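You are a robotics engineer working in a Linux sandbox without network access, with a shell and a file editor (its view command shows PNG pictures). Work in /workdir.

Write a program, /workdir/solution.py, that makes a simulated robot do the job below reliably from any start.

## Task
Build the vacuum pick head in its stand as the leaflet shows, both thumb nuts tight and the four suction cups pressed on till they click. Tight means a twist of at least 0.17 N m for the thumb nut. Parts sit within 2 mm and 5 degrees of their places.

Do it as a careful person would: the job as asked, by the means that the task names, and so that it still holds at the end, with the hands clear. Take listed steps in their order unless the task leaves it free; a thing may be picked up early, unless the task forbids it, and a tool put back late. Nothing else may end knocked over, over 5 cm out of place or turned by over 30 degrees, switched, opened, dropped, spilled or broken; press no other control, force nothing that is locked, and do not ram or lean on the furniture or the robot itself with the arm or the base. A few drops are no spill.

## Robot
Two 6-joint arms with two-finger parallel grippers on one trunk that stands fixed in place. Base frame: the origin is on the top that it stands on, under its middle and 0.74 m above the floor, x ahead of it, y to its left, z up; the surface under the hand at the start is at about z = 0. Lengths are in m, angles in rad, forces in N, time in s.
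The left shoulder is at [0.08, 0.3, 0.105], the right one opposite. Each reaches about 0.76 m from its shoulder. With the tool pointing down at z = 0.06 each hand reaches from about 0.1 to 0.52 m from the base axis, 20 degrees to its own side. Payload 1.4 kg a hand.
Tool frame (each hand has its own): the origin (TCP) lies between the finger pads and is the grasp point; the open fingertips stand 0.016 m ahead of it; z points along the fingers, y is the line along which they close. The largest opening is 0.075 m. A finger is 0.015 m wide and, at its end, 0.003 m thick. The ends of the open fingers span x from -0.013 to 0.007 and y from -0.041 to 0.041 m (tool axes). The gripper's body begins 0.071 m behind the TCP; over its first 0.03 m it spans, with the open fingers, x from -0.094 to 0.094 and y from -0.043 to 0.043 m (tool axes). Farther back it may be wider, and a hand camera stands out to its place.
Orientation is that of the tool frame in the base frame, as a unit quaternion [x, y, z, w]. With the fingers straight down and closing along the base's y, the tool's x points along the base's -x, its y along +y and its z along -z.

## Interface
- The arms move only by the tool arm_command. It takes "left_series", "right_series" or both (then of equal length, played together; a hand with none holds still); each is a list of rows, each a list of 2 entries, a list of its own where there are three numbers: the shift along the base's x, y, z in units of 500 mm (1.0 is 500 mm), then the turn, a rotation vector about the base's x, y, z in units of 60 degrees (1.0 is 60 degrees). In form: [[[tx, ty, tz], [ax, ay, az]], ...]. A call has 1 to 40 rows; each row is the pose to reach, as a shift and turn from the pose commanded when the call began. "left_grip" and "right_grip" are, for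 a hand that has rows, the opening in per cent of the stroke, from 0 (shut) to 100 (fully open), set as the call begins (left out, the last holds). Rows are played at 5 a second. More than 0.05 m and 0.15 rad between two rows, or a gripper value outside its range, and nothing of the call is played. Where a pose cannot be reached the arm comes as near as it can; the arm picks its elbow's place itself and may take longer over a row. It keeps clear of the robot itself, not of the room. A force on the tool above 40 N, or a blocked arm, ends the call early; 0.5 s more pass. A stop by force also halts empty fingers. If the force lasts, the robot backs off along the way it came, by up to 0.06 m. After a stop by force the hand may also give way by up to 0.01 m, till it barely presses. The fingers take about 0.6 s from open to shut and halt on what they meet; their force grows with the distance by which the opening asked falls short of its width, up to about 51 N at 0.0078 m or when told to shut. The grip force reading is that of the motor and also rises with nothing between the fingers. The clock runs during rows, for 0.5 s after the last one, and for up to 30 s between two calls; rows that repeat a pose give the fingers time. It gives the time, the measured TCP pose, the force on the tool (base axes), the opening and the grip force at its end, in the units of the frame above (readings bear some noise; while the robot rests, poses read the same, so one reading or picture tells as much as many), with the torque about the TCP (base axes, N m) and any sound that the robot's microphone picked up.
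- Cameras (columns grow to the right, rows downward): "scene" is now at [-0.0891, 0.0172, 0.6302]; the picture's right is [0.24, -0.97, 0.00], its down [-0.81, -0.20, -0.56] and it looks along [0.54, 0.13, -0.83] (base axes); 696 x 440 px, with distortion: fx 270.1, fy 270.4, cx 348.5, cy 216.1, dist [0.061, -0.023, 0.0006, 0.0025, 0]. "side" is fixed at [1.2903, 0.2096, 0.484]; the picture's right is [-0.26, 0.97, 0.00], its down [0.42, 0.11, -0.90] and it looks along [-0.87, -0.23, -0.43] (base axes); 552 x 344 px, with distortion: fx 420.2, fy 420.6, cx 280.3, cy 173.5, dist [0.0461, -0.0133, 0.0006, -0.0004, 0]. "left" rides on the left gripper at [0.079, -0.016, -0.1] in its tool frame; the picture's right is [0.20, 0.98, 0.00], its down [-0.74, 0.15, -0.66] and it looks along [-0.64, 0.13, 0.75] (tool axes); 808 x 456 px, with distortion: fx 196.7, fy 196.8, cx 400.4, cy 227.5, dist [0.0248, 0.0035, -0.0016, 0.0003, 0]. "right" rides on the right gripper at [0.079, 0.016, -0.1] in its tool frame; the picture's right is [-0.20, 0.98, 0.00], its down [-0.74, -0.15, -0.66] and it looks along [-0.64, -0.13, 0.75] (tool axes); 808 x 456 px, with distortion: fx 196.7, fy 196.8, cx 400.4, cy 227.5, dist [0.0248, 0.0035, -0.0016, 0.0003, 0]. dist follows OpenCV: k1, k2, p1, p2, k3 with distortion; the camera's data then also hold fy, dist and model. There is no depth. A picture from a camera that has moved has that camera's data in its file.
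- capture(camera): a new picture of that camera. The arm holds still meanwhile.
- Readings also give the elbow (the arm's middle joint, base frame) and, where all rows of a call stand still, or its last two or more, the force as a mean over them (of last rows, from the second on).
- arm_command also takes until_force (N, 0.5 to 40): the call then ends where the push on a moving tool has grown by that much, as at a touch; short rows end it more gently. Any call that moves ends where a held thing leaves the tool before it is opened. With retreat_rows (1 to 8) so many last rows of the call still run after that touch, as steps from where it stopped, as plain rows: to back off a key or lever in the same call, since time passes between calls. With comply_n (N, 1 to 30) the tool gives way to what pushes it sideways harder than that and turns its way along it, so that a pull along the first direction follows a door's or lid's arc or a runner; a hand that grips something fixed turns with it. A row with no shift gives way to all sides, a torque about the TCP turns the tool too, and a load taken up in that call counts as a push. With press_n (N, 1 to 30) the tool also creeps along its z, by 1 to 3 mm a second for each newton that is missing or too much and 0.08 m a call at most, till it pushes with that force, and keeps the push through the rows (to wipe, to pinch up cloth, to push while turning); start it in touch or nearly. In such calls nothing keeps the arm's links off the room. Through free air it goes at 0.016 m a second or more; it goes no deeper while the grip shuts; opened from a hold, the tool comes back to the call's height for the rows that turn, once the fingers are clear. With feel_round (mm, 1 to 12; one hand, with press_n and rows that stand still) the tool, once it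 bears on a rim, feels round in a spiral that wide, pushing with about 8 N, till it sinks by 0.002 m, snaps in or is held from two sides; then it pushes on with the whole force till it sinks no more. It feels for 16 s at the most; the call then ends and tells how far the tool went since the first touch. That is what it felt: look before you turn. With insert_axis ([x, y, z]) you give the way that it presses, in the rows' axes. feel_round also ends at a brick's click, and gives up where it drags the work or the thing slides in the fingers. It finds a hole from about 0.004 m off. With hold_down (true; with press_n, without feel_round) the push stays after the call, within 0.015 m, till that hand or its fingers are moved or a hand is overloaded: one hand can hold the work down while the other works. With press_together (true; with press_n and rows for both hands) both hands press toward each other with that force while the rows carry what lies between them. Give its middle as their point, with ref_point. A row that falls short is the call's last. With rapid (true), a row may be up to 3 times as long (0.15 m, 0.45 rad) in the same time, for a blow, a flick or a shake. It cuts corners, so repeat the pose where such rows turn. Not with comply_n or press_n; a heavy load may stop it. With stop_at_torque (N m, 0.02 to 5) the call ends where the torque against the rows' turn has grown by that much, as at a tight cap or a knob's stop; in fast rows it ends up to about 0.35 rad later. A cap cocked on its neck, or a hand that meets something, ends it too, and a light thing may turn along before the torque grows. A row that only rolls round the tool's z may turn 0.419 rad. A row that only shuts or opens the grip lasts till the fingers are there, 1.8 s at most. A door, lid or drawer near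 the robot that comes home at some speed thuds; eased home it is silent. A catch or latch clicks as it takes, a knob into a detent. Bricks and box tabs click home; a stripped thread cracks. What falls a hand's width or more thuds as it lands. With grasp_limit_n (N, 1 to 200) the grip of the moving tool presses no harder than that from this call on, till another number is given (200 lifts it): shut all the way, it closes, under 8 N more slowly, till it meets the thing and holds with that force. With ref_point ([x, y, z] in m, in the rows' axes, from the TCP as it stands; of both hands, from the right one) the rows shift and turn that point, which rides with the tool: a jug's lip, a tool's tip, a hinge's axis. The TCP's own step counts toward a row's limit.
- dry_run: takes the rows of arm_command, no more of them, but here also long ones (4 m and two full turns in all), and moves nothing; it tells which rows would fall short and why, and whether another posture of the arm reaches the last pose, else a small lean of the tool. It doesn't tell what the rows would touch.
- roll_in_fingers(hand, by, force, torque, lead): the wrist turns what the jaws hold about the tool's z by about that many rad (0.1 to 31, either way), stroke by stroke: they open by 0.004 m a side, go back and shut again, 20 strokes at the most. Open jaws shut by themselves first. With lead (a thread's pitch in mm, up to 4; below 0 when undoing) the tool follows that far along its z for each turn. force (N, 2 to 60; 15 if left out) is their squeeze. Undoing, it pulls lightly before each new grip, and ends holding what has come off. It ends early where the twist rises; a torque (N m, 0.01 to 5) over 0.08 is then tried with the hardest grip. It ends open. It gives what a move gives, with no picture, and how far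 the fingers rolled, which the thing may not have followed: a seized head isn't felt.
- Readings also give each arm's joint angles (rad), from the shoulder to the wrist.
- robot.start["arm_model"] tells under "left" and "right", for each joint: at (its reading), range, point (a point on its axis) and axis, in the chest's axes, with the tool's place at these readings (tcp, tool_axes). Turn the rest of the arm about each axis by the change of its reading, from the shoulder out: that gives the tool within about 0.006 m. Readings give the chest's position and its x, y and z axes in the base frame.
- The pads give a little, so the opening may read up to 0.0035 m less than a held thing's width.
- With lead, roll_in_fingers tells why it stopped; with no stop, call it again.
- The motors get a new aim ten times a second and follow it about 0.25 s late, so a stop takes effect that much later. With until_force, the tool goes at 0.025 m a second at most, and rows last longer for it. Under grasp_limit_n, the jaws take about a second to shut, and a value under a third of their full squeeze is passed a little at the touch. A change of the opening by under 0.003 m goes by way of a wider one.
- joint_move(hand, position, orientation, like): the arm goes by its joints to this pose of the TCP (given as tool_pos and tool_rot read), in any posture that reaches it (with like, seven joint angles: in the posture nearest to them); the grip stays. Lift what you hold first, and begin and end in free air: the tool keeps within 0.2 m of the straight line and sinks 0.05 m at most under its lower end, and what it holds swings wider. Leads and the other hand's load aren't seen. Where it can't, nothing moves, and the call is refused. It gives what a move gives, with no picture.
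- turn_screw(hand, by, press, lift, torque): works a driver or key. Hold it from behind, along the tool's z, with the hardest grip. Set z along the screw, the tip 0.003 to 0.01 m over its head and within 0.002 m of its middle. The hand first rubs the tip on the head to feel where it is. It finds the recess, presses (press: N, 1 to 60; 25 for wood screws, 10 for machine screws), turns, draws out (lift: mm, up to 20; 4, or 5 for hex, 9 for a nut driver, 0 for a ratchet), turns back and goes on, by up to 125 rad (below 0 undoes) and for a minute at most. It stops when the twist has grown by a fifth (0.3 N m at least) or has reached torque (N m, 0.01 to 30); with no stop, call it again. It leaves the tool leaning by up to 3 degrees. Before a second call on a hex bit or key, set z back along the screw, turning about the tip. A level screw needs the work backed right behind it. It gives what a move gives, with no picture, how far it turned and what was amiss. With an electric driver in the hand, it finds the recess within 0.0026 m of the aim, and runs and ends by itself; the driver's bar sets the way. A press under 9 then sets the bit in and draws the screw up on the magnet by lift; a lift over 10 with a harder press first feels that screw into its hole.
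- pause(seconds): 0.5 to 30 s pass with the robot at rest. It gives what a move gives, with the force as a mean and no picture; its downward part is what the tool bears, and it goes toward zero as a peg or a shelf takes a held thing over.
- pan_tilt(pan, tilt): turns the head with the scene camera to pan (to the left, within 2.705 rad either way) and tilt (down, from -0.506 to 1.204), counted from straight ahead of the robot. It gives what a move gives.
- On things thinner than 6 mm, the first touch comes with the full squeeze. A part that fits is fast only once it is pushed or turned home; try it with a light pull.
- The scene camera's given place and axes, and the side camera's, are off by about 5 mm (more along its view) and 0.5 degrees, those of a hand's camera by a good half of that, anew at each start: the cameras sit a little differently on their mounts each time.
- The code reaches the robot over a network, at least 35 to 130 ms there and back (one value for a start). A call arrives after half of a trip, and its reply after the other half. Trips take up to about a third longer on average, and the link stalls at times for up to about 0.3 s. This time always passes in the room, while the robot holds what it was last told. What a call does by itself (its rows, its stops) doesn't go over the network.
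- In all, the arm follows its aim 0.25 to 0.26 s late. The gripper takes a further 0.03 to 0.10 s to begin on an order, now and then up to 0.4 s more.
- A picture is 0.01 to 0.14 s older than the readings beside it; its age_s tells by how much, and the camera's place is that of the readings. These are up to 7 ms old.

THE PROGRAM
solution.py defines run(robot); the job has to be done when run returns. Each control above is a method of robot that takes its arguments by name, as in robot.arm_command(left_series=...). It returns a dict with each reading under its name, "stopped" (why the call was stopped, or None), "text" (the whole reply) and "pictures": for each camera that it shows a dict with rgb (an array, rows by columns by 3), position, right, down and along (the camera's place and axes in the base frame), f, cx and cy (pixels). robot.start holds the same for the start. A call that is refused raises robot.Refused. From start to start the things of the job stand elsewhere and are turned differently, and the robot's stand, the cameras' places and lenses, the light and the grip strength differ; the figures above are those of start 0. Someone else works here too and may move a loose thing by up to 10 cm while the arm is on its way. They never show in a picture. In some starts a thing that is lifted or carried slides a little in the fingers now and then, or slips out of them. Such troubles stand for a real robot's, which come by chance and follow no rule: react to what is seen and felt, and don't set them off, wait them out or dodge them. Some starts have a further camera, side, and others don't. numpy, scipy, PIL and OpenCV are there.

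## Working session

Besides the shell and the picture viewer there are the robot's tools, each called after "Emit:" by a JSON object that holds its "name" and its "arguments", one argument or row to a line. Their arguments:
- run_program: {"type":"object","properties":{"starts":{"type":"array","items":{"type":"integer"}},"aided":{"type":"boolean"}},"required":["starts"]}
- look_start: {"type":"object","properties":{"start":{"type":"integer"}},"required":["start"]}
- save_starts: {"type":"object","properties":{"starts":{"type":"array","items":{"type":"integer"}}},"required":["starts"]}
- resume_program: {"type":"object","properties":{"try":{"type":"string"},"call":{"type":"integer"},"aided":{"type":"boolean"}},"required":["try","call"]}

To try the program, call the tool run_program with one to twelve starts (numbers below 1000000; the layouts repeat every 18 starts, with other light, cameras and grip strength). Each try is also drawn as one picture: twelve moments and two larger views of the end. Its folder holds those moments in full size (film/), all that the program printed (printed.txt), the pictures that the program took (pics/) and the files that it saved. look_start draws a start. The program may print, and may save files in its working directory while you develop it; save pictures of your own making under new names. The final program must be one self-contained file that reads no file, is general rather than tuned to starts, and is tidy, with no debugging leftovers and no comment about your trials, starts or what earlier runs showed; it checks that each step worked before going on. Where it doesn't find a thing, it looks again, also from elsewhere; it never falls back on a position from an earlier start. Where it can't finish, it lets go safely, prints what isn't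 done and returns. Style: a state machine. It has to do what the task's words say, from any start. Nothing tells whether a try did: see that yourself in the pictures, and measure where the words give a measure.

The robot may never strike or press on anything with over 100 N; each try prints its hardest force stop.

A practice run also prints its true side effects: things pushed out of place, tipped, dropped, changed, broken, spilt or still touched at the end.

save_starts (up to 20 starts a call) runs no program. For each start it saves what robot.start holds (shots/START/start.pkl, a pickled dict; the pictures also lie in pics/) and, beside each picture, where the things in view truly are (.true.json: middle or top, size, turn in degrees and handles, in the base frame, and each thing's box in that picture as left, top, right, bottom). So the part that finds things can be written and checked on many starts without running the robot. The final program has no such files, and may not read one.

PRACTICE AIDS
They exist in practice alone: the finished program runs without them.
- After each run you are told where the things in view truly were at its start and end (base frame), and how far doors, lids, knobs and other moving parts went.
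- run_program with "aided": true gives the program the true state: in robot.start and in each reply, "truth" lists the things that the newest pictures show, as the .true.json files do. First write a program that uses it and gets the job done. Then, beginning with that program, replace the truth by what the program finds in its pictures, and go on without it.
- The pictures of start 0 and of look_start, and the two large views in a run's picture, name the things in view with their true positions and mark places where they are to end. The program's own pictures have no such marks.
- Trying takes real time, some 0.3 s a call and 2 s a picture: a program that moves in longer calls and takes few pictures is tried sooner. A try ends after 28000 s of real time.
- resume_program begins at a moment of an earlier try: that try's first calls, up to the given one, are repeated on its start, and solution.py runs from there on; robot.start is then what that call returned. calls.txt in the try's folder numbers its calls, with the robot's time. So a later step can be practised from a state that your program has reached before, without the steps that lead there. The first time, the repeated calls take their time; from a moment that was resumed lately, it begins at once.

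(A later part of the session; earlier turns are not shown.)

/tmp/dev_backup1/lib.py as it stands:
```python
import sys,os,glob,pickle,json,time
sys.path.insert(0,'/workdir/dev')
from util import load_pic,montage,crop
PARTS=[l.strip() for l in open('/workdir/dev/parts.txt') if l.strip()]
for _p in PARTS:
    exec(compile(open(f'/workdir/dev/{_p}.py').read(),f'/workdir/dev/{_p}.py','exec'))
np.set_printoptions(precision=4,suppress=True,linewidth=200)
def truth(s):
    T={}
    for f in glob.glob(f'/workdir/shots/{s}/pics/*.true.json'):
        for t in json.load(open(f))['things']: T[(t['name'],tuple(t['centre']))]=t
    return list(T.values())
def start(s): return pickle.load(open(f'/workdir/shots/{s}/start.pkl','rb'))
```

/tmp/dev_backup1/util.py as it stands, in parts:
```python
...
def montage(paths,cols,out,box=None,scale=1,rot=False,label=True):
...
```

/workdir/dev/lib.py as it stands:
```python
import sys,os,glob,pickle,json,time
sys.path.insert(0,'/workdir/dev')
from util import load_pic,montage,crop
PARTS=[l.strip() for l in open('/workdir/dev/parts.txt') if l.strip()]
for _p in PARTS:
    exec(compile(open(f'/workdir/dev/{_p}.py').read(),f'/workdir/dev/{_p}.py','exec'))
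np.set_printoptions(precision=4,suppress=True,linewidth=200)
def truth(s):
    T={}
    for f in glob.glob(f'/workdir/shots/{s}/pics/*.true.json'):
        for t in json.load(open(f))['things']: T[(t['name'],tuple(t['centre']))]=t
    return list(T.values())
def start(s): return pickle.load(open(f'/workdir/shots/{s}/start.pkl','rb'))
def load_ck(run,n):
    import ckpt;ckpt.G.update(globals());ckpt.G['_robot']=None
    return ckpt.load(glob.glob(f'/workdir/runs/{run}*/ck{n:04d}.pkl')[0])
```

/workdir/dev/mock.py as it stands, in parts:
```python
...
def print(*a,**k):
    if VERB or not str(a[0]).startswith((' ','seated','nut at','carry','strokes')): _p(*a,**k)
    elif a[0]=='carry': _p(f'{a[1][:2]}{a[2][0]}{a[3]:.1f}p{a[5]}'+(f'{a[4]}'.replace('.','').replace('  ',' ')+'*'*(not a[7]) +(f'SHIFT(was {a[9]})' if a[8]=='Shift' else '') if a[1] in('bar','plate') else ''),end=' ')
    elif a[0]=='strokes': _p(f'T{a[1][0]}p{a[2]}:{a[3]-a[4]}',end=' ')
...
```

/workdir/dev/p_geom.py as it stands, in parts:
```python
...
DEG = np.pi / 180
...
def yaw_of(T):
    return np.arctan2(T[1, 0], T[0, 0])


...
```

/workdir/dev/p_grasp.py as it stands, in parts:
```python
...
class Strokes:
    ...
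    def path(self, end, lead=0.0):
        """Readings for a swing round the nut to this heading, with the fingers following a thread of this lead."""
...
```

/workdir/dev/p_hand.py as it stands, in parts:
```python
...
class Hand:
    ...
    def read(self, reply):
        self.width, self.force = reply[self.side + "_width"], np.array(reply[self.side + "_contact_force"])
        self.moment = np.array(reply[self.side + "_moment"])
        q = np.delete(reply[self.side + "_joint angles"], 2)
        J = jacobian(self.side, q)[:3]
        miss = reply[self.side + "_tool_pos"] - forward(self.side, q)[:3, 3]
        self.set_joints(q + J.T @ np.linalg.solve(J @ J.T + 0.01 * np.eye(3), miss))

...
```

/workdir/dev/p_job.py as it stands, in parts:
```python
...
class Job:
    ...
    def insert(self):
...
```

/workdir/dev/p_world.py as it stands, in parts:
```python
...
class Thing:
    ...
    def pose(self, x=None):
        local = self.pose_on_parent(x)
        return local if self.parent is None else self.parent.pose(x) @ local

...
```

```bash
cd /workdir/runs; awk '/=== insert #387/,/=== reach_nut #457/' 024_start15/trace.txt | grep -v "miss\[" | sed 's/dq\[[^]]*\] //; s/ x\[[^]]*\]//' | cut -c1-170 | grep -v "^  #[0-9]* t[0-9]* l n2 " | head -120
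```

```text
=== insert #387 t1134 real2867
      nudge[-1.4 -1.0 0.9] -> [1.4 -0.2 -1.1] [0.3 0.1 0.1]
  #389 LOOK l True sup0.83 z1.8 jump[-0.5 -0.2 0.1][-0.1 -0.0 0.3] pl0.6 st0.9 st0.9 ba0.8 nu0.9 cpu0.7
      held nut s0.90 at[470.9 334.1 96.1] up[-0.0 -0.2] yaw100.7 true[463 328 103] yaw99.0 tilt1 err[7.9 6.1 1.1]
   push 0 0.0 [8.3]
   push 0 0.0 [7.9]
   push 2 0.0 [7.8]
   push 4 0.0 [7.6]
  #394 t1151 l n15 p[470.1 333.7 112.1] lag[-3 6 29 5 -15 -9] F[7 -1 6] w22.6
   push 4 0.0015 [7.9]
  #395 t1155 l n15 p[470.0 333.7 112.1] lag[-3 5 28 6 -15 -11] F[6 -0 8] w22.6
   push 4 0.0025 [7.9]
  #396 t1160 l n15 p[470.1 333.9 112.1] lag[-4 3 32 3 -19 -12] F[7 -1 7] w22.6
   push 4 0.0035 [8.]
  #397 t1164 l n15 p[470.1 333.9 112.0] lag[-3 2 32 2 -16 -11] F[7 -1 7] w22.6
   push 4 0.0035 [7.9]
  #398 LOOK l True sup0.82 z1.8 jump[-0.2 -0.7 0.5][0.0 -0.2 -0.1] pl0.7 st0.9 st0.8 ba0.9 nu0.9 cpu0.8
      held nut s0.92 at[471.3 333.8 94.4] up[-0.7 -0.2] yaw100.0 true[464 328 101] yaw99.0 tilt1 err[7.2 5.8 1.4]
  depth [8.4]
  #399 t1168 l n3 p[469.0 331.9 117.4] lag[-3 12 -11 5 -5 10] F[-6 -1 -2] w22.6
  #400 LOOK l True sup0.81 z1.3 jump[-0.6 -0.7 -0.1][-0.2 0.1 0.3] pl0.6 st0.9 st0.8 ba0.8 nu0.8 cpu0.8
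      held nut s0.81 at[469.3 331.5 99.3] up[0.4 0.6] yaw100.2 true[462 325 106] yaw99.0 tilt0 err[7.4 6.6 1.3]
      nudge[-1.1 -3.0 2.3] -> [-0.0 -0.1 1.1] [0.2 0.6 0.2]
  #402 LOOK l True sup0.84 z1.8 jump[-0.9 0.2 0.3][0.0 0.1 0.0] pl0.7 st0.9 st0.9 ba0.8 nu0.9 cpu1.1
      held nut s0.88 at[469.4 334.6 98.5] up[0.6 -0.2] yaw100.4 true[462 329 105] yaw99.0 tilt1 err[7.5 5.5 1.5]
      nudge[-1.1 0.1 2.5] -> [0.9 0.2 -0.3] [0.2 0.9 0.2]
      nudge[0.9 0.2 -0.3] -> [0.8 0.2 -0.6] [0.2 1.0 0.2]
      nudge[0.8 0.2 -0.6] -> [0.8 0.0 -0.5] [0.2 1.0 0.1]
      nudge[0.8 0.0 -0.5] -> [0.8 0.1 -0.6] [0.2 1.0 -0.0]
  #407 LOOK l True sup0.83 z1.5 jump[-0.4 0.1 -0.2][0.0 -0.0 -0.1] pl0.6 st0.9 st0.8 ba0.8 nu0.9 cpu0.8
      held nut s0.88 at[470.9 334.7 95.2] up[0.8 -0.2] yaw100.1 true[464 329 102] yaw99.0 tilt1 err[7.0 5.7 1.2]
   push 0 0.0 [8.6]
   push 2 0.0 [7.5]
   push 2 0.0 [7.5]
   push 4 0.0 [7.3]
  #412 t1195 l n15 p[470.0 334.5 111.7] lag[-1 8 24 8 -9 -8] F[7 -0 8] w22.6
   push 4 0.0015 [7.7]
  #413 t1200 l n15 p[470.1 334.6 111.7] lag[-4 1 34 -1 -12 -6] F[6 -1 7] w22.6
   push 4 0.0025 [7.7]
  #414 t1204 l n15 p[470.0 335.1 111.6] lag[-5 7 25 8 -16 -10] F[6 -1 8] w22.6
   push 4 0.0035 [7.6]
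  #415 t1208 l n15 p[470.1 335.1 111.7] lag[-6 4 30 4 -17 -8] F[6 -0 7] w22.6
   push 4 0.0035 [7.7]
  #416 LOOK l True sup0.83 z2.2 jump[-0.3 -1.3 1.0][0.1 -0.1 -0.1] pl0.7 st0.9 st0.8 ba0.9 nu0.9 cpu0.9
      held nut s0.89 at[471.0 334.4 94.8] up[-0.7 -0.4] yaw100.0 true[464 328 101] yaw99.0 tilt1 err[6.9 6.4 1.8]
  depth [8.8]
  #417 t1212 l n3 p[468.6 333.1 116.1] lag[-6 17 -24 15 -11 9] F[-8 -1 -4] w22.6
  #418 LOOK l True sup0.85 z1.9 jump[-0.8 -0.8 -0.0][-0.1 0.1 0.0] pl0.7 st0.9 st0.9 ba0.9 nu0.9 cpu0.8
      held nut s0.93 at[468.6 332.7 98.2] up[0.2 0.1] yaw100.1 true[461 327 105] yaw99.0 tilt0 err[7.6 5.7 1.2]
      nudge[-1.9 -1.8 1.2] -> [0.6 -0.4 1.7] [0.3 -0.0 0.0]
  #420 LOOK l True sup0.85 z1.3 jump[-0.7 0.4 0.2][0.1 0.0 0.1] pl0.7 st0.9 st0.8 ba0.9 nu0.9 cpu0.9
      held nut s0.85 at[470.5 334.5 98.8] up[-0.1 -0.3] yaw100.3 true[463 328 105] yaw99.0 tilt1 err[7.5 6.4 1.8]
      nudge[-0.0 -0.0 2.9] -> [1.3 0.2 1.3] [0.4 0.1 0.1]
      nudge[1.3 0.2 1.3] -> [-0.3 0.1 1.0] [0.3 0.5 0.2]
  #423 LOOK l True sup0.83 z1.1 jump[-0.5 -0.1 0.2][-0.0 0.0 0.1] pl0.7 st1.0 st0.8 ba0.8 nu0.9 cpu1.1
      held nut s0.89 at[469.8 334.5 97.2] up[0.4 -0.3] yaw100.5 true[463 329 104] yaw99.0 tilt0 err[6.8 5.5 1.2]
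      nudge[-0.8 0.0 1.3] -> [0.4 0.1 -0.6] [0.3 0.6 0.3]
  #425 LOOK l True sup0.82 z0.9 jump[0.6 0.1 0.6][0.0 -0.3 0.0] pl0.6 st0.9 st0.8 ba0.8 nu0.9 cpu1.1
      held nut s0.87 at[471.7 334.7 96.0] up[0.2 -0.3] yaw100.6 true[464 329 102] yaw99.0 tilt1 err[7.7 5.7 2.0]
      nudge[1.1 0.3 0.0] -> [0.7 -0.1 -0.3] [0.2 0.5 0.1]
      nudge[0.7 -0.1 -0.3] -> [0.5 -0.0 -0.4] [0.2 0.6 -0.0]
  #428 LOOK l True sup0.84 z1.6 jump[-0.5 -0.0 0.2][-0.0 -0.0 -0.1] pl0.7 st1.0 st0.8 ba0.8 nu0.9 cpu1.1
      held nut s0.93 at[470.6 334.4 95.8] up[0.4 -0.2] yaw100.2 true[463 328 102] yaw99.0 tilt0 err[7.7 6.4 1.8]
   push 0 0.0 [8.6]
   push 0 0.0 [8.1]
   push 2 0.0 [8.1]
   push 4 0.0 [7.9]
  #433 t1246 l n15 p[470.5 333.8 112.1] lag[-4 1 35 -3 -6 -11] F[6 -1 8] w22.6
   push 4 0.0015 [8.3]
  #434 t1250 l n15 p[470.6 333.9 112.2] lag[-5 5 28 4 -7 -8] F[6 -1 7] w22.6
   push 4 0.0025 [8.3]
  #435 t1255 l n15 p[470.6 334.0 112.2] lag[-6 2 33 -0 -10 -6] F[6 -1 7] w22.6
   push 4 0.0035 [8.3]
  #436 t1259 l n15 p[470.5 334.0 112.1] lag[-6 3 30 2 -10 -12] F[6 -0 6] w22.6
   push 4 0.0035 [8.2]
  #437 LOOK l True sup0.84 z1.2 jump[-0.4 -0.0 0.5][-0.0 -0.1 0.1] pl0.7 st0.9 st0.8 ba0.9 nu0.8 cpu1.2
      held nut s0.85 at[471.4 334.4 94.7] up[-0.7 0.0] yaw100.2 true[464 328 101] yaw99.0 tilt1 err[7.3 6.4 1.7]
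  depth [8.7]
  #438 t1264 l n3 p[468.9 334.1 116.5] lag[2 16 -24 15 13 8] F[-9 0 -5] w22.6
  #439 LOOK l True sup0.84 z1.1 jump[-1.1 -0.3 0.3][0.0 0.1 0.0] pl0.7 st0.9 st0.8 ba0.9 nu0.9 cpu1.0
      held nut s0.87 at[468.9 334.2 98.9] up[0.1 0.1] yaw100.4 true[461 328 105] yaw99.0 tilt1 err[7.9 6.2 1.9]
insert: the nut doesn't go into its seat
=== recover #439 t1264 real3204
  #440 t1269 l n6 p[466.2 334.1 140.1] lag[0 20 -31 15 9 5] F[-7 1 -4] w22.6
  #441 LOOK l True sup0.85 z1.0 jump[-0.6 -0.4 0.2][-0.1 0.0 0.0] pl0.8 st0.9 st0.9 ba0.8 nu0.8 cpu1.0
      held nut s0.83 at[466.7 334.2 122.2] up[0.5 0.1] yaw100.5 true[459 328 129] yaw99.0 tilt0 err[7.7 6.2 1.2]
=== bring #441 t1269 real3213
  #442 t1275 l n12 p[470.6 335.2 128.4] lag[-5 14 10 -8 -11 -10] F[-0 -0 2] w22.6
  #443 LOOK l True sup0.78 z3.1 jump[-0.7 0.7 -0.1][0.2 -0.0 -0.2] pl0.8 st0.9 st0.9 st1.0 ba0.9 nu0.8 cpu1.9
      held nut s0.84 at[471.3 335.7 110.3] up[-0.2 -0.3] yaw59.9 true[464 328 117] yaw59.0 tilt1 err[7.2 7.6 1.3]
  #444 t1281 l n4 p[469.1 334.5 116.8] lag[3 -27 12 -13 -10 8] F[8 1 2] w22.6
  #445 LOOK l True sup0.80 z3.3 jump[-0.5 0.6 -0.3][0.0 0.0 0.2] pl0.8 st0.9 st0.9 st0.9 ba0.9 nu0.9 cpu1.0
      held nut s0.89 at[469.6 334.7 98.7] up[0.3 0.1] yaw60.6 true[462 328 106] yaw59.0 tilt1 err[7.7 6.7 0.7]
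=== insert #445 t1281 real3235
      nudge[-1.1 0.4 1.7] -> [0.4 0.2 0.7] [-0.2 0.3 -0.0]
  #447 LOOK l True sup0.80 z3.6 jump[-0.5 -0.2 0.3][-0.0 -0.1 -0.3] pl0.8 st0.9 st0.9 st1.0 ba0.9 nu0.9 cpu1.0
      held nut s0.87 at[470.6 334.3 98.1] up[0.1 0.2] yaw59.9 true[463 327 105] yaw59.0 tilt1 err[7.6 7.3 1.1]
   push 0 0.0 [7.1]
   push 0 0.0 [1.9]
   push 0 0.0 [1.2]
   push 2 0.0 [0.9]
  #452 LOOK l True sup0.80 z2.6 jump[-0.3 0.4 0.6][0.1 -0.1 -0.0] pl0.8 st0.9 st0.9 st0.9 ba0.9 nu1.0 cpu1.2
      held nut s0.97 at[469.4 334.6 87.5] up[-0.1 -0.0] yaw60.3 true[462 327 94] yaw59.0 tilt0 err[7.3 7.6 1.5]
  depth [1.6]
=== release #452 t1294 real3266
  #453 t1299 l n1 p[469.0 334.9 105.2] lag[5 11 12 -8 -9 -7] F[-0 1 3] w22.6
  #454 t1300 l n3 p[469.2 334.6 105.2] lag[5 11 12 -8 -6 0] F[-1 0 1] w34.7 {'grasp_limit_n': 200}
  #455 LOOK l True sup0.80 z2.3 jump[-0.5 -0.2 -0.0][-0.1 -0.1 -0.0] pl0.8 st0.9 st0.9 st0.9 ba0.9 nu0.9 cpu1.2
      sees nut s0.95 at[470.2 334.4 87.0] up[-0.2 0.1] yaw45.4 true[462 327 94] yaw59.0 tilt0 err[8.2 7.4 1.0]
  #456 t1306 l n6 p[469.3 333.5 130.3] lag[4 14 -12 11 -5 -0] F[-8 0 -3] w34.7
  #457 LOOK l True sup0.79 z2.4 jump[-0.9 0.6 0.2][0.1 0.0 -0.0] pl0.7 st0.9 st0.9 st0.9 ba0.9 nu0.9 cpu1.1
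      sees nut s0.92 at[470.3 334.4 86.9] up[-0.0 0.1] yaw45.4 true[462 327 94] yaw59.0 tilt0 err[8.3 7.4 0.9]
seated nut [-0.095  0.444  0.983  0.255  2.479  0.001]
=== choose #457 t1306 real3285
=== reach_nut #457 t1306 real3285
```

```bash
cd /workdir/runs; cat > /workdir/dev/tr.sh <<'EOF'
#!/bin/bash
# tr.sh RUN FROM TO : short trace
awk "/=== $2/,/=== $3/" /workdir/runs/$1*/trace.txt | grep -v "miss\[" | sed 's/dq\[[^]]*\] //; s/ x\[[^]]*\]//; s/ cpu.*//' | cut -c1-150
EOF
chmod +x /workdir/dev/tr.sh; /workdir/dev/tr.sh 024_start13 'insert #28' 'recover' | grep -v "^  #[0-9]* t[0-9]* . n2 " | head -90
```

```text
=== insert #28 t84 real363
      nudge[1.5 -0.0 3.2 -0.1 -0.1 2.2] -> [1.4 0.6 2.4 1.0 0.6 0.7] [0.6 -0.4 -0.2]
  #30 LOOK l True sup0.75 z1.4 jump[0.5 -0.4 -0.1][0.0 0.0 0.2] st0.6 ba0.9
      held bar s0.87 at[200.8 70.6 60.5] up[-0.4 -0.6] yaw-88.5 true[202 73 67] yaw91.0 tilt2 err[-1.3 -2.5 4.5]
      nudge[1.6 0.2 3.4 1.6 0.2 1.5] -> [1.2 0.5 3.2 1.5 0.5 1.6] [0.5 -0.4 0.1]
      nudge[1.2 0.5 3.2 1.5 0.5 1.6] -> [1.2 0.4 3.2 1.6 0.4 1.4] [0.6 -0.4 0.1]
      nudge[1.2 0.4 3.2 1.6 0.4 1.4] -> [1.2 0.4 3.0 1.6 0.4 1.2] [0.6 -0.4 0.1]
      nudge[1.2 0.4 3.0 1.6 0.4 1.2] -> [1.3 0.4 3.1 1.6 0.4 1.1] [0.6 -0.4 0.1]
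  #35 LOOK l True sup0.76 z1.1 jump[0.3 -0.0 -0.2][0.2 0.1 0.0] st0.6 ba0.9
      held bar s0.88 at[200.8 70.9 59.9] up[-0.3 -0.8] yaw-88.4 true[202 73 66] yaw91.0 tilt2 err[-1.2 -2.3 4.9]
      nudge[1.5 0.4 3.2 1.9 0.4 0.6] -> [1.2 0.8 2.6 1.6 0.8 -0.2] [0.9 -0.3 0.1]
      nudge[1.2 0.8 2.6 1.6 0.8 -0.2] -> [1.2 0.9 2.8 1.6 0.9 -0.0] [0.9 -0.3 0.1]
      nudge[1.2 0.9 2.8 1.6 0.9 -0.0] -> [1.2 0.8 2.7 1.6 0.8 -0.1] [0.9 -0.3 0.1]
      nudge[1.2 0.8 2.7 1.6 0.8 -0.1] -> [1.1 0.8 2.6 1.4 0.8 -0.2] [0.9 -0.2 0.1]
  #40 LOOK l True sup0.75 z1.7 jump[0.3 -0.4 0.2][0.0 0.0 -0.0] st0.7 ba0.9
      held bar s0.86 at[200.8 70.9 59.4] up[-0.3 -1.0] yaw-88.4 true[202 73 66] yaw91.0 tilt2 err[-1.3 -2.3 4.4]
      nudge[1.5 0.3 3.0 1.8 0.4 -0.1] -> [1.2 0.7 2.7 1.6 0.8 -0.4] [1.0 -0.3 0.1]
      nudge[1.2 0.7 2.7 1.6 0.8 -0.4] -> [1.2 0.7 2.7 1.6 0.8 -0.3] [1.0 -0.3 0.1]
      nudge[1.2 0.7 2.7 1.6 0.8 -0.3] -> [1.2 0.7 2.7 1.6 0.8 -0.3] [1.0 -0.3 0.1]
      nudge[1.2 0.7 2.7 1.6 0.8 -0.3] -> [1.3 0.7 2.7 1.6 0.7 -0.3] [1.0 -0.3 0.1]
  #45 LOOK l True sup0.75 z1.2 jump[0.2 -0.4 0.3][0.0 0.1 0.0] st0.7 ba0.9
      held bar s0.86 at[200.8 70.8 59.6] up[-0.2 -1.0] yaw-88.4 true[202 73 66] yaw91.0 tilt2 err[-1.3 -2.4 4.6]
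      nudge[1.4 0.2 3.1 1.8 0.2 -0.0] -> [1.2 0.6 2.7 1.6 0.6 -0.4] [1.0 -0.2 0.1]
      nudge[1.2 0.6 2.7 1.6 0.6 -0.4] -> [1.2 0.5 2.8 1.5 0.5 -0.2] [1.0 -0.2 0.1]
      nudge[1.2 0.5 2.8 1.5 0.5 -0.2] -> [1.2 0.5 2.8 1.5 0.5 -0.2] [1.0 -0.2 0.1]
      nudge[1.2 0.5 2.8 1.5 0.5 -0.2] -> [1.2 0.5 2.8 1.5 0.5 -0.2] [1.0 -0.2 0.1]
   push 0 0.0 [15.7 15.8]
   push 2 0.0 [14.2 13.5]
   push 2 0.0 [14.2 13.5]
   push 4 0.0 [14.  13.3]
  #54 t139 l n15 p[199.5 71.2 82.2] lag[2 -8 24 -27 -7 14] F[3 -5 5] w36.0
   push 4 0.0015 [14.1 14.2]
  #55 t143 l n15 p[199.8 69.1 82.5] lag[4 -15 30 -25 0 9] F[2 -6 4] w36.0
   push 4 0.0025 [14.1 14.7]
  #56 t148 l n15 p[196.1 70.3 75.3] lag[2 -15 1 -2 17 11] F[2 -5 -1] w36.0
   push 4 0.0035 [6.9 7.6]
   push 2 0.0 [4.9 5.5]
   push 2 0.0 [4.6 5.3]
   push 4 0.0 [4.6 5.1]
  #60 t158 l n15 p[195.8 69.9 73.4] lag[0 -6 22 -29 13 6] F[2 -7 5] w36.0
   push 4 0.0015 [4.6 6.2]
  #61 t163 l n15 p[195.7 69.5 73.4] lag[-2 -9 24 -28 10 4] F[3 -7 5] w36.0
   push 4 0.0025 [4.9 5.8]
  #62 t167 l n15 p[195.4 69.3 73.4] lag[1 -8 22 -27 16 7] F[3 -5 4] w36.0
   push 4 0.0035 [4.7 6. ]
  #63 t172 l n15 p[195.4 69.4 73.4] lag[-2 -11 25 -30 14 6] F[2 -6 5] w36.0
   push 4 0.0035 [5.  5.7]
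  #64 LOOK l True sup0.78 z2.5 jump[0.2 -0.5 0.8][-0.1 0.1 -0.1] st0.7 ba0.9
      held bar s0.87 at[195.2 68.6 51.3] up[0.7 -1.3] yaw-88.7 true[196 70 57] yaw90.0 tilt3 err[-0.6 -1.6 5.3]
  depth [8.4 4.3]
  #65 t176 l n4 p[195.2 69.9 82.3] lag[-13 -34 -31 12 -22 -16] F[-1 -1 -8] w36.0
  #66 LOOK l True sup0.77 z1.6 jump[0.3 0.3 0.2][0.1 0.2 -0.1] st0.7 ba0.9
      held bar s0.87 at[195.1 69.6 59.8] up[1.1 -0.2] yaw-88.7 true[196 71 65] yaw90.0 tilt4 err[-0.7 -1.5 5.8]
      nudge[-4.0 -1.1 1.1 -4.7 -1.1 0.4] -> [-3.0 0.1 1.4 -3.1 0.1 0.7] [0.2 1.0 -0.0]
  #68 LOOK l True sup0.78 z3.3 jump[-0.0 0.1 0.6][-0.0 0.2 0.1] st0.8 ba0.9
      held bar s0.88 at[196.2 70.8 60.6] up[1.3 -0.1] yaw-88.4 true[197 71 66] yaw90.0 tilt4 err[-0.6 -0.2 5.6]
      nudge[-3.4 0.1 2.9 -3.2 0.1 2.4] -> [-2.6 0.4 2.6 -1.6 0.4 1.2] [0.4 1.5 0.3]
      nudge[-2.6 0.4 2.6 -1.6 0.4 1.2] -> [-2.6 0.5 2.6 -1.7 0.5 1.0] [0.5 1.5 0.3]
      nudge[-2.6 0.5 2.6 -1.7 0.5 1.0] -> [-2.6 0.4 2.6 -1.6 0.5 0.7] [0.5 1.6 0.3]
      nudge[-2.6 0.4 2.6 -1.6 0.5 0.7] -> [-2.6 0.4 2.4 -1.6 0.5 0.4] [0.6 1.6 0.3]
  #73 LOOK l True sup0.76 z2.3 jump[0.6 -0.5 0.6][-0.1 0.1 0.2] st0.8 ba0.8
      held bar s0.85 at[197.9 70.6 60.0] up[1.6 -0.5] yaw-88.0 true[198 71 65] yaw91.0 tilt4 err[0.3 -0.5 6.0]
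      nudge[-2.4 -0.2 2.9 -0.9 -0.2 1.1] -> [-2.5 0.1 2.9 -1.1 0.2 1.1] [0.5 1.6 0.5]
      nudge[-2.5 0.1 2.9 -1.1 0.2 1.1] -> [-2.5 0.1 2.9 -1.1 0.2 1.1] [0.5 1.6 0.5]
      nudge[-2.5 0.1 2.9 -1.1 0.2 1.1] -> [-2.5 0.1 2.9 -1.1 0.1 1.1] [0.6 1.6 0.5]
      nudge[-2.5 0.1 2.9 -1.1 0.1 1.1] -> [-2.5 0.1 3.0 -1.1 0.1 1.0] [0.6 1.6 0.5]
  #78 LOOK l True sup0.76 z1.4 jump[0.4 -0.2 0.3][0.1 0.0 0.0] st0.8 ba0.9
      held bar s0.85 at[198.2 70.7 60.3] up[1.7 -0.6] yaw-88.0 true[199 71 66] yaw91.0 tilt4 err[-0.5 -0.4 5.3]
      nudge[-2.2 -0.2 3.4 -0.7 -0.2 1.2] -> [-2.8 -0.3 3.2 -3.4 -0.3 1.7] [0.4 0.9 -0.2]
      nudge[-2.8 -0.3 3.2 -3.4 -0.3 1.7] -> [-2.4 0.3 1.8 -2.1 0.3 -0.0] [0.5 1.0 0.1]
      nudge[-2.4 0.3 1.8 -2.1 0.3 -0.0] -> [-2.4 0.4 1.9 -2.1 0.4 0.0] [0.6 1.0 0.1]
      nudge[-2.4 0.4 1.9 -2.1 0.4 0.0] -> [-2.4 0.4 1.9 -2.1 0.4 -0.1] [0.6 1.1 0.1]
  #83 LOOK l True sup0.77 z2.1 jump[-0.0 -0.3 0.4][0.0 0.2 -0.0] st0.8 ba0.8
      held bar s0.84 at[197.3 71.0 59.3] up[1.2 -0.7] yaw-88.4 true[197 71 64] yaw90.0 tilt3 err[0.5 -0.1 6.3]
      nudge[-2.5 0.1 2.4 -2.3 0.1 0.2] -> [-2.8 0.5 2.2 -2.6 0.5 0.1] [0.6 1.2 0.1]
      nudge[-2.8 0.5 2.2 -2.6 0.5 0.1] -> [-2.7 0.4 2.2 -2.5 0.5 0.1] [0.6 1.2 0.1]
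      nudge[-2.7 0.4 2.2 -2.5 0.5 0.1] -> [-2.7 0.4 2.1 -2.5 0.5 -0.0] [0.6 1.2 0.1]
      nudge[-2.7 0.4 2.1 -2.5 0.5 -0.0] -> [-2.7 0.5 2.2 -2.4 0.5 0.1] [0.6 1.2 0.1]
insert: the hand doesn't come to its place
=== recover #87 t249 real1146
```

```bash
cd /workdir/runs; /workdir/dev/tr.sh 024_start13 'survey' 'insert' | grep -v nudge | head -50; cd 024_start13; ls ov*; python3 -c "
import sys;sys.path.insert(0,'/workdir/dev')
from util import montage
montage(['ov0012.jpg','ov0025.jpg','ov0028.jpg','ov0064.jpg'] if __import__('os').path.exists('ov0028.jpg') else ['ov0012.jpg','ov0064.jpg'],2,'/tmp/a.png',scale=.75)"
```

```text
=== survey #8 t16 real22
  leaflet 1.97 [0.563 0.007] -91
  stand 1.66 [0.199 0.075] 90
  plate rest 1.64 [0.205 0.404] 103
  board 1.62 [ 0.231 -0.206] 86
  block 1.81 [ 0.332 -0.25 ] 76
  bar rest 1.78 [0.368 0.282] 88
  nut 1.65 [ 0.035 -0.14 ] 0
  nut 1.58 [ 0.1   -0.134] 0
=== choose #9 t16 real123
carry bar left 1.21 [0. 0. 5.] 10 0.0 True Carry 1.2
=== scout #9 t16 real125
  #11 t46 l n45 p[199.6 75.5 160.8] lag[6 -14 20 -20 1 -8] F[3 -2 3] w75.0
  #12 LOOK l True sup0.64 z7.3 jump[-5.8 7.8 -0.2][1.1 3.0 3.2] 
      sees stand s0.78 at[198.7 69.8 0.0] up[0.0 0.0] yaw90.0
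=== choose #12 t46 real161
carry bar left 1.19 [0. 0. 5.] 10 0.0 True Carry 1.2
=== approach #12 t46 real161
  #13 t56 l n20 p[367.6 279.0 117.8] lag[-5 12 -10 3 11 11] F[-6 -0 -3] w47.9
  #14 LOOK l True sup0.86 z6.2 jump[4.2 -1.1 -2.7][-1.5 -0.9 0.0] ba0.8 ba0.9
      sees bar s0.91 at[357.4 275.7 34.0] up[0.0 0.0] yaw88.0 true[364 275 45] yaw-92.0 tilt0 err[-6.6 0.7 0.0]
  #15 t59 l n5 p[356.3 275.0 89.3] lag[9 -20 13 -9 15 13] F[5 1 1] w47.9
  #16 LOOK l True sup0.89 z4.8 jump[1.8 1.7 -0.4][-0.1 -0.1 0.4] ba0.9 ba0.9
      sees bar s0.90 at[357.7 276.5 34.0] up[0.0 0.0] yaw88.4 true[364 275 45] yaw-92.0 tilt0 err[-6.3 1.5 0.0]
  #17 t61 l n2 p[357.1 273.8 86.7] lag[7 14 6 -5 11 10] F[-0 2 1] w47.9
  #18 t63 l n7 p[356.4 275.3 53.2] lag[-8 8 14 -13 -10 -12] F[0 -2 2] w47.9
  #19 LOOK l True sup0.83 z4.7 jump[1.5 0.3 0.1][-0.2 -0.1 -0.2] ba0.9 ba0.9
      sees bar s0.87 at[358.1 276.4 34.0] up[0.0 0.0] yaw88.6 true[364 275 45] yaw-92.0 tilt0 err[-5.9 1.4 0.0]
=== take #19 t63 real193
  #20 t66 l n5 p[357.6 275.9 52.9] lag[-7 8 13 -10 -8 -11] F[1 -2 3] w36.0 {'grasp_limit_n': 200}
  #21 LOOK l True sup0.85 z2.6 jump[0.5 0.9 0.2][-0.0 0.0 0.1] ba0.9 ba0.9
      sees bar s0.92 at[357.9 277.5 34.0] up[0.0 0.0] yaw88.7 true[364 275 45] yaw-92.0 tilt0 err[-6.1 2.5 0.0]
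  #22 t69 l n8 p[356.1 273.5 91.2] lag[4 -38 -34 10 -17 7] F[0 1 -8] w36.0
  #23 LOOK l True sup0.88 z2.6 jump[0.8 0.5 -0.6][-0.0 -0.0 0.3] ba1.0 ba0.9
      held bar s0.90 at[356.5 274.9 71.7] up[0.8 -0.3] yaw89.3 true[363 272 82] yaw-92.0 tilt1 err[-6.3 2.8 0.7]
=== bring #23 t69 real216
  #25 t81 l n29 p[197.2 72.0 94.4] lag[5 -4 4 -13 -7 -4] F[2 1 -2] w36.0
  #26 LOOK l True sup0.74 z8.3 jump[1.1 -1.8 -0.2][-0.2 0.1 -0.5] st0.7 ba0.9
      held bar s0.86 at[198.2 69.3 71.3] up[0.1 0.6] yaw-88.4 true[200 73 78] yaw91.0 tilt3 err[-1.7 -3.6 4.3]
  #27 t84 l n4 p[198.8 71.4 84.4] lag[0 2 1 -9 8 -6] F[0 0 -2] w36.0
  #28 LOOK l True sup0.75 z1.9 jump[0.9 -0.6 0.2][-0.0 0.0 -0.1] st0.7 ba0.9
      held bar s0.86 at[199.8 70.3 61.7] up[-0.3 -0.3] yaw-89.0 true[201 73 68] yaw90.0 tilt2 err[-1.3 -2.7 4.7]
=== insert #28 t84 real363
ov0012.jpg
ov0014.jpg
ov0016.jpg
ov0019.jpg
ov0021.jpg
ov0023.jpg
ov0026.jpg
ov0028.jpg
ov0030.jpg
ov0035.jpg
ov0040.jpg
ov0045.jpg
ov0064.jpg
ov0066.jpg
ov0068.jpg
ov0073.jpg
ov0078.jpg
ov0083.jpgTraceback (most recent call last):
  File "<string>", line 4, in <module>
    montage(['ov0012.jpg','ov0025.jpg','ov0028.jpg','ov0064.jpg'] if __import__('os').path.exists('ov0028.jpg') else ['ov0012.jpg','ov0064.jpg'],2,'/tmp/a.png',scale=.75)
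    ~~~~~~~^^^^^^^^^^^^^^^^^^^^^^^^^^^^^^^^^^^^^^^^^^^^^^^^^^^^^^^^^^^^^^^^^^^^^^^^^^^^^^^^^^^^^^^^^^^^^^^^^^^^^^^^^^^^^^^^^^^^^^^^^^^^^^^^^^^^^^^^^^^^^^^^^^^^^^^^^^^^^^^
  File "/workdir/dev/util.py", line 27, in montage
    im=Image.open(p).convert('RGB') if isinstance(p,str) else Image.fromarray(p)
       ~~~~~~~~~~^^^
    fp = builtins.open(filename, "rb")
FileNotFoundError: [Errno 2] No such file or directory: 'ov0025.jpg'
```

```bash
cd /workdir/runs/024_start13; python3 -c "
import sys;sys.path.insert(0,'/workdir/dev')
from util import montage
montage(['ov0012.jpg','ov0023.jpg','ov0026.jpg','ov0064.jpg'],2,'/tmp/a.png',scale=.85)"; cat /workdir/dev/p_things.py
```

```text
# ---------------------------------------------------------------- the things of the job (millimetres)

HOLES = (-48, -16, 16, 48)          # stem places along the bar
STUDS = (-88, 88)
STORED = (-75, -25, 25, 75)         # places along the stem block and the peg board
POCKET_FLOOR, BAR_HEIGHT, STUD_HEIGHT = 45, 22, 26
BAR_REST_HEIGHT, PLATE_REST_HEIGHT, BLOCK_HEIGHT, BOARD_HEIGHT = 34, 14, 20, 10
PLATE_HEIGHT, NUT_HEIGHT, CUP_HEIGHT = 8, 16, 22
THREAD_START, THREAD_LEAD = 7.5, 1.25       # a nut's height over the plate when it is put on; its way in one turn
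SPIGOT, FLANGE, STEM_BODY, STEM_TOP = 14, 3, 35, 45


def stand_shape():
    shape = Shape().box((-135, -44.7, 0), (135, 44.7, 7.5), "top foot")
    for k in (-1, 1):
        inner, outer = k * 70.6, k * 111.5
        lo, hi = sorted((inner, outer))
        shape.box((lo, -26.2, 7.5), (hi, 26.2, POCKET_FLOOR), "side foot")
        shape.box((min(k * 105, outer), -26.2, POCKET_FLOOR), (max(k * 105, outer), 26.2, 54), "")
        shape.line((outer, -26.2, 54), (outer, 26.2, 54)).line((inner, -19, POCKET_FLOOR - 0.5), (inner, 19, POCKET_FLOOR - 0.5))
        for side in (-1, 1):
            shape.box((lo, min(side * 20, side * 26.2), POCKET_FLOOR), (hi, max(side * 20, side * 26.2), 54), "")
            shape.line((inner, side * 26.2, 54), (outer, side * 26.2, 54))
    return shape


def bar_shape():
    shape = Shape().box((-103, -18, 0), (103, 18, 21.6)).turned(0, 0, -26, 0, 16.8, rims="foot")
    for x in HOLES:
        shape.ring(x, 0, 21.6, 6.6)
    for x in STUDS:
        shape.turned(x, 0, 21.6, 46.8, 3.8, rims="top")
    return shape


def plate_shape():
    shape = Shape().box((-103, -15, 0), (103, 15, 7.5))
    for x in HOLES + STUDS:
        shape.ring(x, 0, 7.5, 6.5 if x in HOLES else 4.5)
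    return shape


def rest_shape(length, width, inner, height):
    shape = Shape().box((-length, -width, 0), (length, width, 3), "top foot")
    return shape.box((-length, -width, 3), (-inner, width, height), "top side") \
                .box((inner, -width, 3), (length, width, height), "top side")


def stem_shape():
    shape = Shape(2).turned(0, 0, 0, FLANGE, 9).turned(0, 0, FLANGE, STEM_BODY, 6, rims="top")
    return shape.turned(0, 0, STEM_BODY, 42, 3.6, rims="").ring(0, 0, STEM_TOP, 1.6).turned(0, 0, -SPIGOT, 0, 5, rims="foot")


def cup_shape():
    shape = Shape(2).turned(0, 0, 0, 8, 7.3, rims="foot").turned(0, 0, 10.7, 11.7, 9.9, rims="foot")
    return shape.turned(0, 0, 11.7, 21, 9.3, rims="").turned(0, 0, 21, CUP_HEIGHT, 9.7, rims="top")


def nut_shape():
    shape = Shape(2).turned(0, 0, 6.4, NUT_HEIGHT - 0.7, 11.8, rims="foot").turned(0, 0, 0, 6.4, 7.4, rims="foot")
    return shape.ring(0, 0, NUT_HEIGHT - 0.4, 11.6, ((1, 0), (0, 1)), rounded=True).ring(0, 0, NUT_HEIGHT, 4)


def leaflet_shape():
    """A leaning sheet on an easel; its printed side looks along -y."""
    shape = Shape(8)
    corners = [(-210, -96, 2), (210, -96, 2), (210, 40, 265), (-210, 40, 265)]
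    for a, b in zip(corners, corners[1:] + corners[:1]):
        shape.line(a, b, (0, -0.89, 0.46), (0, -0.89, 0.46))
    for k in range(8):
        shape.box((-212, -96 + 17 * k, 0), (212, 100, 33.5 * (k + 1)), "")
    return shape


def gripper_shape(width):
    """The gripper in the tool's frame, with the outline that its own camera sees of the fingers."""
    shape = Shape(2.5).hull([(x, y, z) for x in (-90, 9) for y in (-62, 62) for z in (-60, -100)])
    shape.hull([(x, y, z) for x in (-80, -8) for y in (-36, 36) for z in (-90, -200)])
    tip = [(7, 0, 16), (-3.1, 0, 16), (7, 2, 15.5), (-3.1, 1.5, 15.5), (-15.9, 0, 1.5), (-15.9, 3, 1.5)]
    knee = [(7.4, 0, -13.4), (7.4, 6.8, -13.4), (-29, 0, -13.4), (-29, 4, -13.4)]
    root = [(7.8, 0, -48.2), (7.8, 21.5, -48.2), (8, 0, -66), (8, 24, -66), (-78, 0, -66), (-78, 24, -66)]
    for side in (-1, 1):
        def spread(points):
            return [(x, side * (y + width / MM / 2), z) for x, y, z in points]
        shape.hull(spread(tip + knee)).hull(spread(knee + root))
        for edge in ([(7, 2, 15), (7.4, 6.8, -13.4), (7.8, 21, -48.2)], [(-3.1, -0.2, 16), (-15.9, -0.3, 1.5), (-50, 1.9, -37)],
                     [(4.7, 0, 16), (5.9, 1.5, 16)]):
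            for a, b in zip(spread(edge), spread(edge[1:])):
                shape.line(a, b, (1, 0, 0), (1, 0, 0))
    return shape


SHAPES = {
    "stand": stand_shape(), "bar": bar_shape(), "plate": plate_shape(), "stem": stem_shape(), "cup": cup_shape(),
    "nut": nut_shape(), "leaflet": leaflet_shape(),
    "bar rest": rest_shape(85, 30, 65, BAR_REST_HEIGHT), "plate rest": rest_shape(75, 25, 65, PLATE_REST_HEIGHT),
    "block": Shape().box((-100, -20, 0), (100, 20, BLOCK_HEIGHT - 0.4)),
    "board": Shape().box((-100, -20, 0), (100, 20, BOARD_HEIGHT - 0.4)),
}


def place(x, z):
    return pose(p=(x * MM, 0, z * MM))


# What lies on each thing at the start, and where.
LOADS = {
    "stand": [], "leaflet": [], "nut": [],
    "bar rest": [("bar", place(0, BAR_REST_HEIGHT))],
    "plate rest": [("plate", place(0, PLATE_REST_HEIGHT))],
    "block": [("stem", place(x, BLOCK_HEIGHT)) for x in STORED],
    "board": [("cup", place(x, BOARD_HEIGHT)) for x in STORED],
}

SIZES = {"leaflet": 0.35, "stem": 0.045, "cup": 0.025, "nut": 0.02}             # metres from a thing's origin
ROUND = ("stem", "cup", "nut")
PIVOTS = {"bar": 2, "plate": 2, "stem": 2, "cup": 0.6, "nut": 0.4}              # degrees for a millimetre's slip in the fingers
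WEIGHTS = {"bar": 4.4, "plate": 1.0, "stem": 0.3, "cup": 0.0, "nut": 0.3}      # newtons
```

View /tmp/a.png

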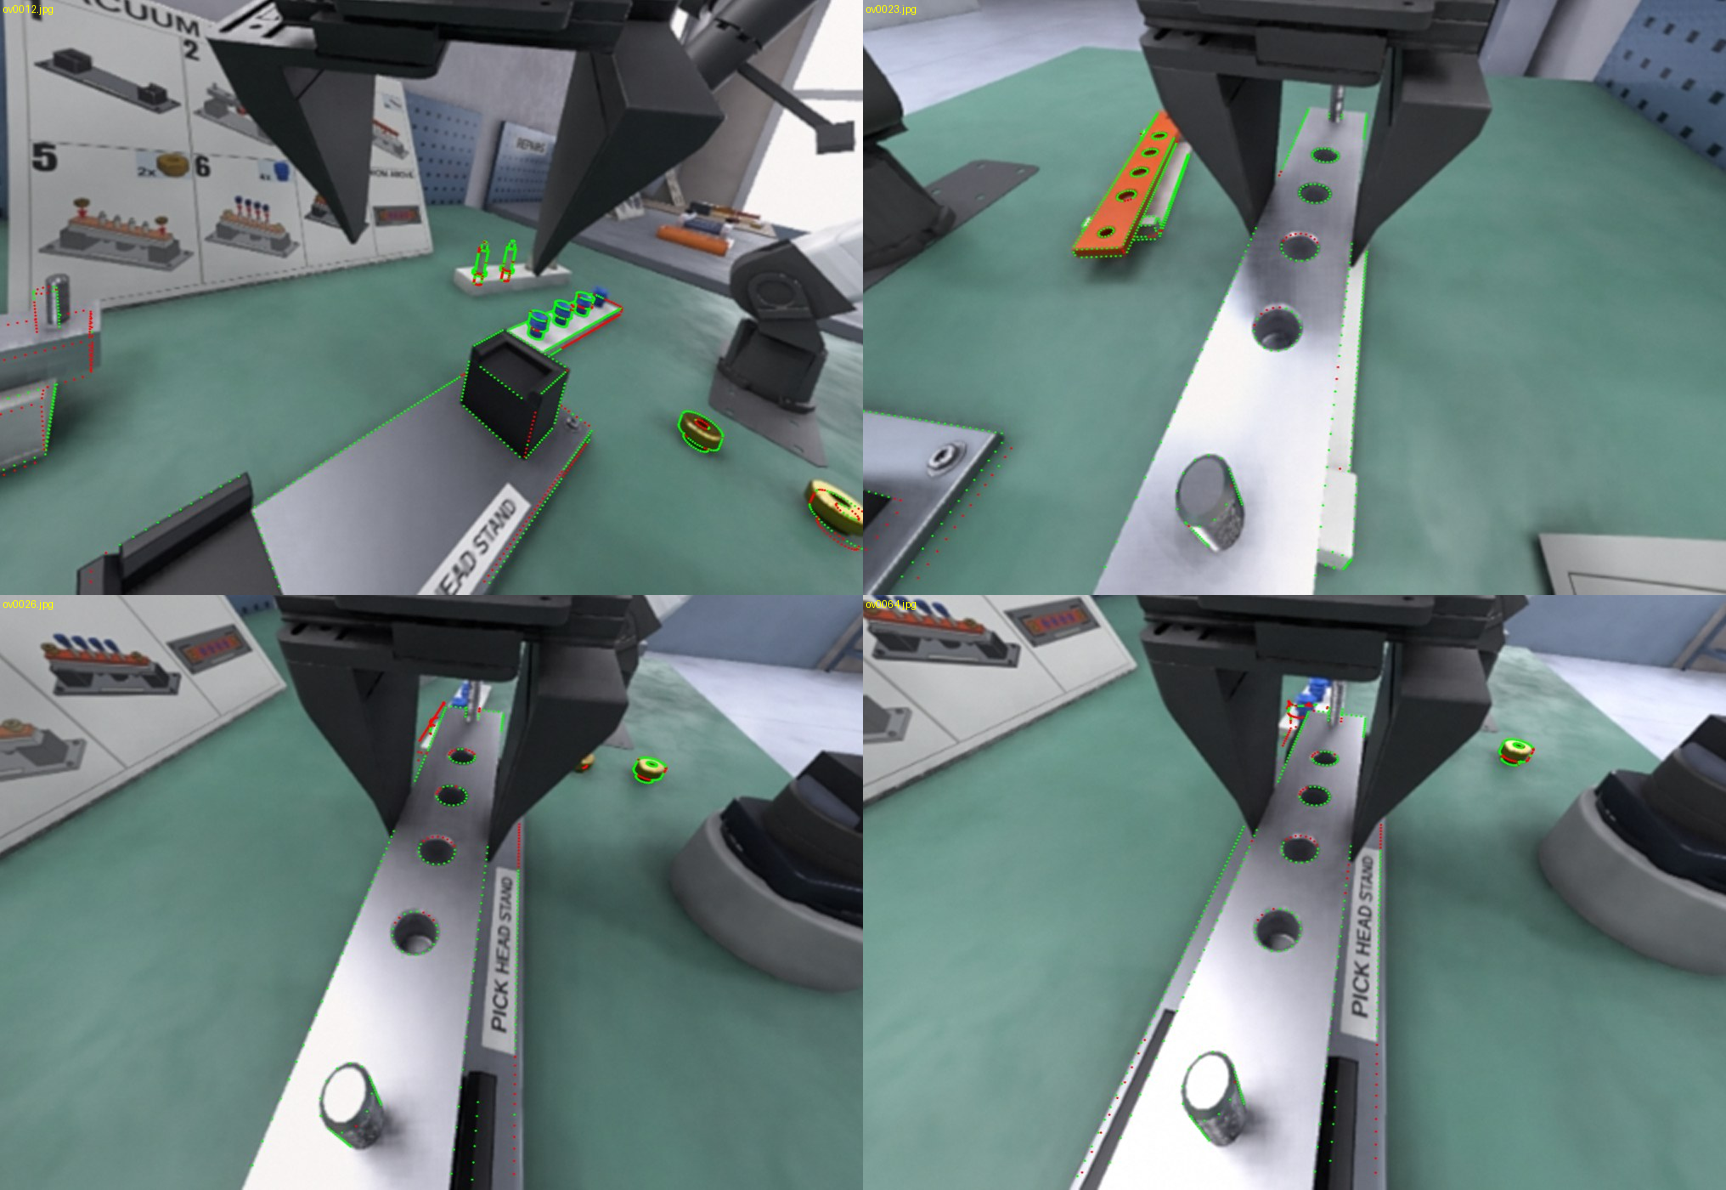

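```bash
cd /workdir/dev; cat > t_13.py <<'EOF'
exec(open('/workdir/dev/replay.py').read().split("if __name__")[0])
d='/workdir/runs/024_start13';pics=[f for f in sorted(glob.glob(d+'/pics/*left.png'))][2:]
print([os.path.basename(p) for p in pics][:9])
TT=truth(13);print([(t['name'],t['centre'],t.get('turn',t.get('yaw'))) for t in TT if t['name'] in('vacuum bar','bar rest','thumb nut','keeper plate','peg board','stem block')])
for ck,pi in((12,0),(19,3),(23,5),(28,7)):
    job,state=load_ck('024_start13',ck);w=job.world;h=w.hands['left'];x=w.belief.x;sd=np.sqrt(np.diag(w.belief.cov))
    print(ck,'q',h.q.round(2),'\n foot',x[h.foot_slot]*1e3,'\n off',x[h.offset_slot]*1e3,'sd',sd[h.offset_slot]*1e3,'\n wander',x[h.wander_slot]*1e3,'\n mount',x[h.mount_slot]*1e3,'sd',sd[h.mount_slot]*1e3,'\n head',x[w.head_slot]*1e3)
    for t in w.things:
        if t.parent is None: print('   ',t.kind,(t.pose()[:2,3]*1e3).round(1),round(yaw_of(t.pose())/DEG,1),end=';')
    print()
EOF
python3 t_13.py
```

```text
['015_left.png', '018_left.png', '020_left.png', '024_left.png', '026_left.png', '029_left.png', '033_left.png', '035_left.png', '038_left.png']
[('vacuum bar', [0.364, 0.275, 0.045], -92.0), ('keeper plate', [0.203, 0.397, 0.018], -77.0), ('thumb nut', [0.097, -0.138, 0.008], 13.0), ('thumb nut', [0.031, -0.143, 0.008], 9.0), ('bar rest', [0.364, 0.275, 0.017], -92.0), ('stem block', [0.325, -0.255, 0.01], -104.0), ('peg board', [0.226, -0.21, 0.008], -94.0)]
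12 q [ 1.02 -0.49  2.16  0.78  1.58  0.02] 
 foot [-0.0351 -0.11    1.9689 -2.375  -0.3869  0.0486] 
 off [-2.3147 -0.0073 -9.1643 53.883   7.5681 61.8872] sd [11.316  11.0207  8.6224 11.62   14.2143 15.0245] 
 wander [-0.0359 -0.0001 -0.1069  0.9494  0.0385  0.1073] 
 mount [ 2.6889  1.6527 -3.9839 -0.7615  2.7209  1.8314] sd [0.5795 0.3679 0.3646 3.1853 3.7715 2.3996] 
 head [-0.2874  0.4792  2.7428  1.8175  0.0799  1.3063]
    leaflet [563.1   6.8] -90.8;    stand [198.7  69.8] 90.0;    plate rest [206.9 403.8] 103.3;    board [ 231.8 -205.4] 85.9;    block [ 332.3 -250.5] 76.1;    bar rest [369.1 283.3] 89.2;    nut [  36.6 -130.5] -0.1;    nut [ 102.4 -132.9] -0.1;
19 q [0.05 0.15 1.94 1.04 1.76 1.52] 
 foot [  0.0776   0.1169   0.6312 -21.9614 -21.7579  -0.0096] 
 off [-3.8302 28.7686 -6.7176 30.9716  0.8049 72.2535] sd [6.8382 5.3698 5.3203 5.517  3.9744 5.7893] 
 wander [-1.7354  0.2364  0.4731 -2.9965 -2.4477 -6.2165] 
 mount [ 1.9206  2.696  -3.8689  9.2957  8.5705  3.7251] sd [0.533  0.3062 0.3567 2.4734 3.4294 2.3782] 
 head [  0.289    1.1262   3.4943   0.6739  -1.4922 -14.791 ]
    leaflet [562.   11.4] -90.0;    stand [197.6  69.3] 91.2;    plate rest [194.3 398.8] 104.3;    board [ 235.9 -205.9] 86.9;    block [ 337.2 -249.3] 77.0;    bar rest [358.2 277.1] 88.4;    nut [  39.4 -134.2] 0.8;    nut [ 105.1 -135.5] 0.8;
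23 q [0.07 0.12 1.82 1.2  1.76 1.54] 
 foot [ -0.1109   0.1114   0.45   -23.0896 -22.9013   0.0849] 
 off [-8.2665 29.8128 -6.4875 30.5101  1.7164 74.0509] sd [6.577  5.1718 5.186  5.2561 3.8661 5.2566] 
 wander [-1.1593  1.1452  1.56   -3.8299 -1.1614 -0.1141] 
 mount [ 1.9773  2.7711 -3.8149 10.2027  8.1631  3.9079] sd [0.4554 0.2997 0.335  2.4277 2.9939 2.049 ] 
 head [  0.3518   0.6012   3.8446   1.3622  -2.8796 -18.9017]
    leaflet [563.7  13.7] -89.7;    stand [198.5  69.9] 91.5;    plate rest [193.4 399.7] 104.6;    board [ 238.5 -205.1] 87.3;    block [ 340.1 -248. ] 77.3;    bar rest [357.9 278.7] 88.7;    nut [  41.6 -134.5] 1.0;    nut [ 107.3 -135.4] 1.0;
28 q [ 1.06  0.04  1.95  1.01  1.5  -0.57] 
 foot [ -0.2197   0.1504   0.3777 -21.251  -18.8695   0.1454] 
 off [-10.5768  27.053   -8.2648  30.1448  -0.3994  68.6715] sd [6.2078 4.9628 4.7202 5.3266 2.8483 4.2513] 
 wander [ 0.5854 -0.1577 -0.3018 -1.7555 -0.4574 -3.5521] 
 mount [ 1.9681  2.7521 -3.8927  9.7424  8.2077  3.7861] sd [0.4374 0.2713 0.3248 2.0208 2.8525 2.036 ] 
 head [  0.5036   0.3496   4.178    1.6813  -3.4988 -19.0691]
    leaflet [564.2  14.2] -89.7;    stand [199.1  70.4] 91.5;    plate rest [194.2 400.1] 104.6;    board [ 239.  -204.5] 87.3;    block [ 340.4 -247.2] 77.3;    bar rest [358.7 279. ] 88.7;    nut [  42.1 -134.6] 1.0;    nut [ 107.8 -135.2] 1.0;
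```

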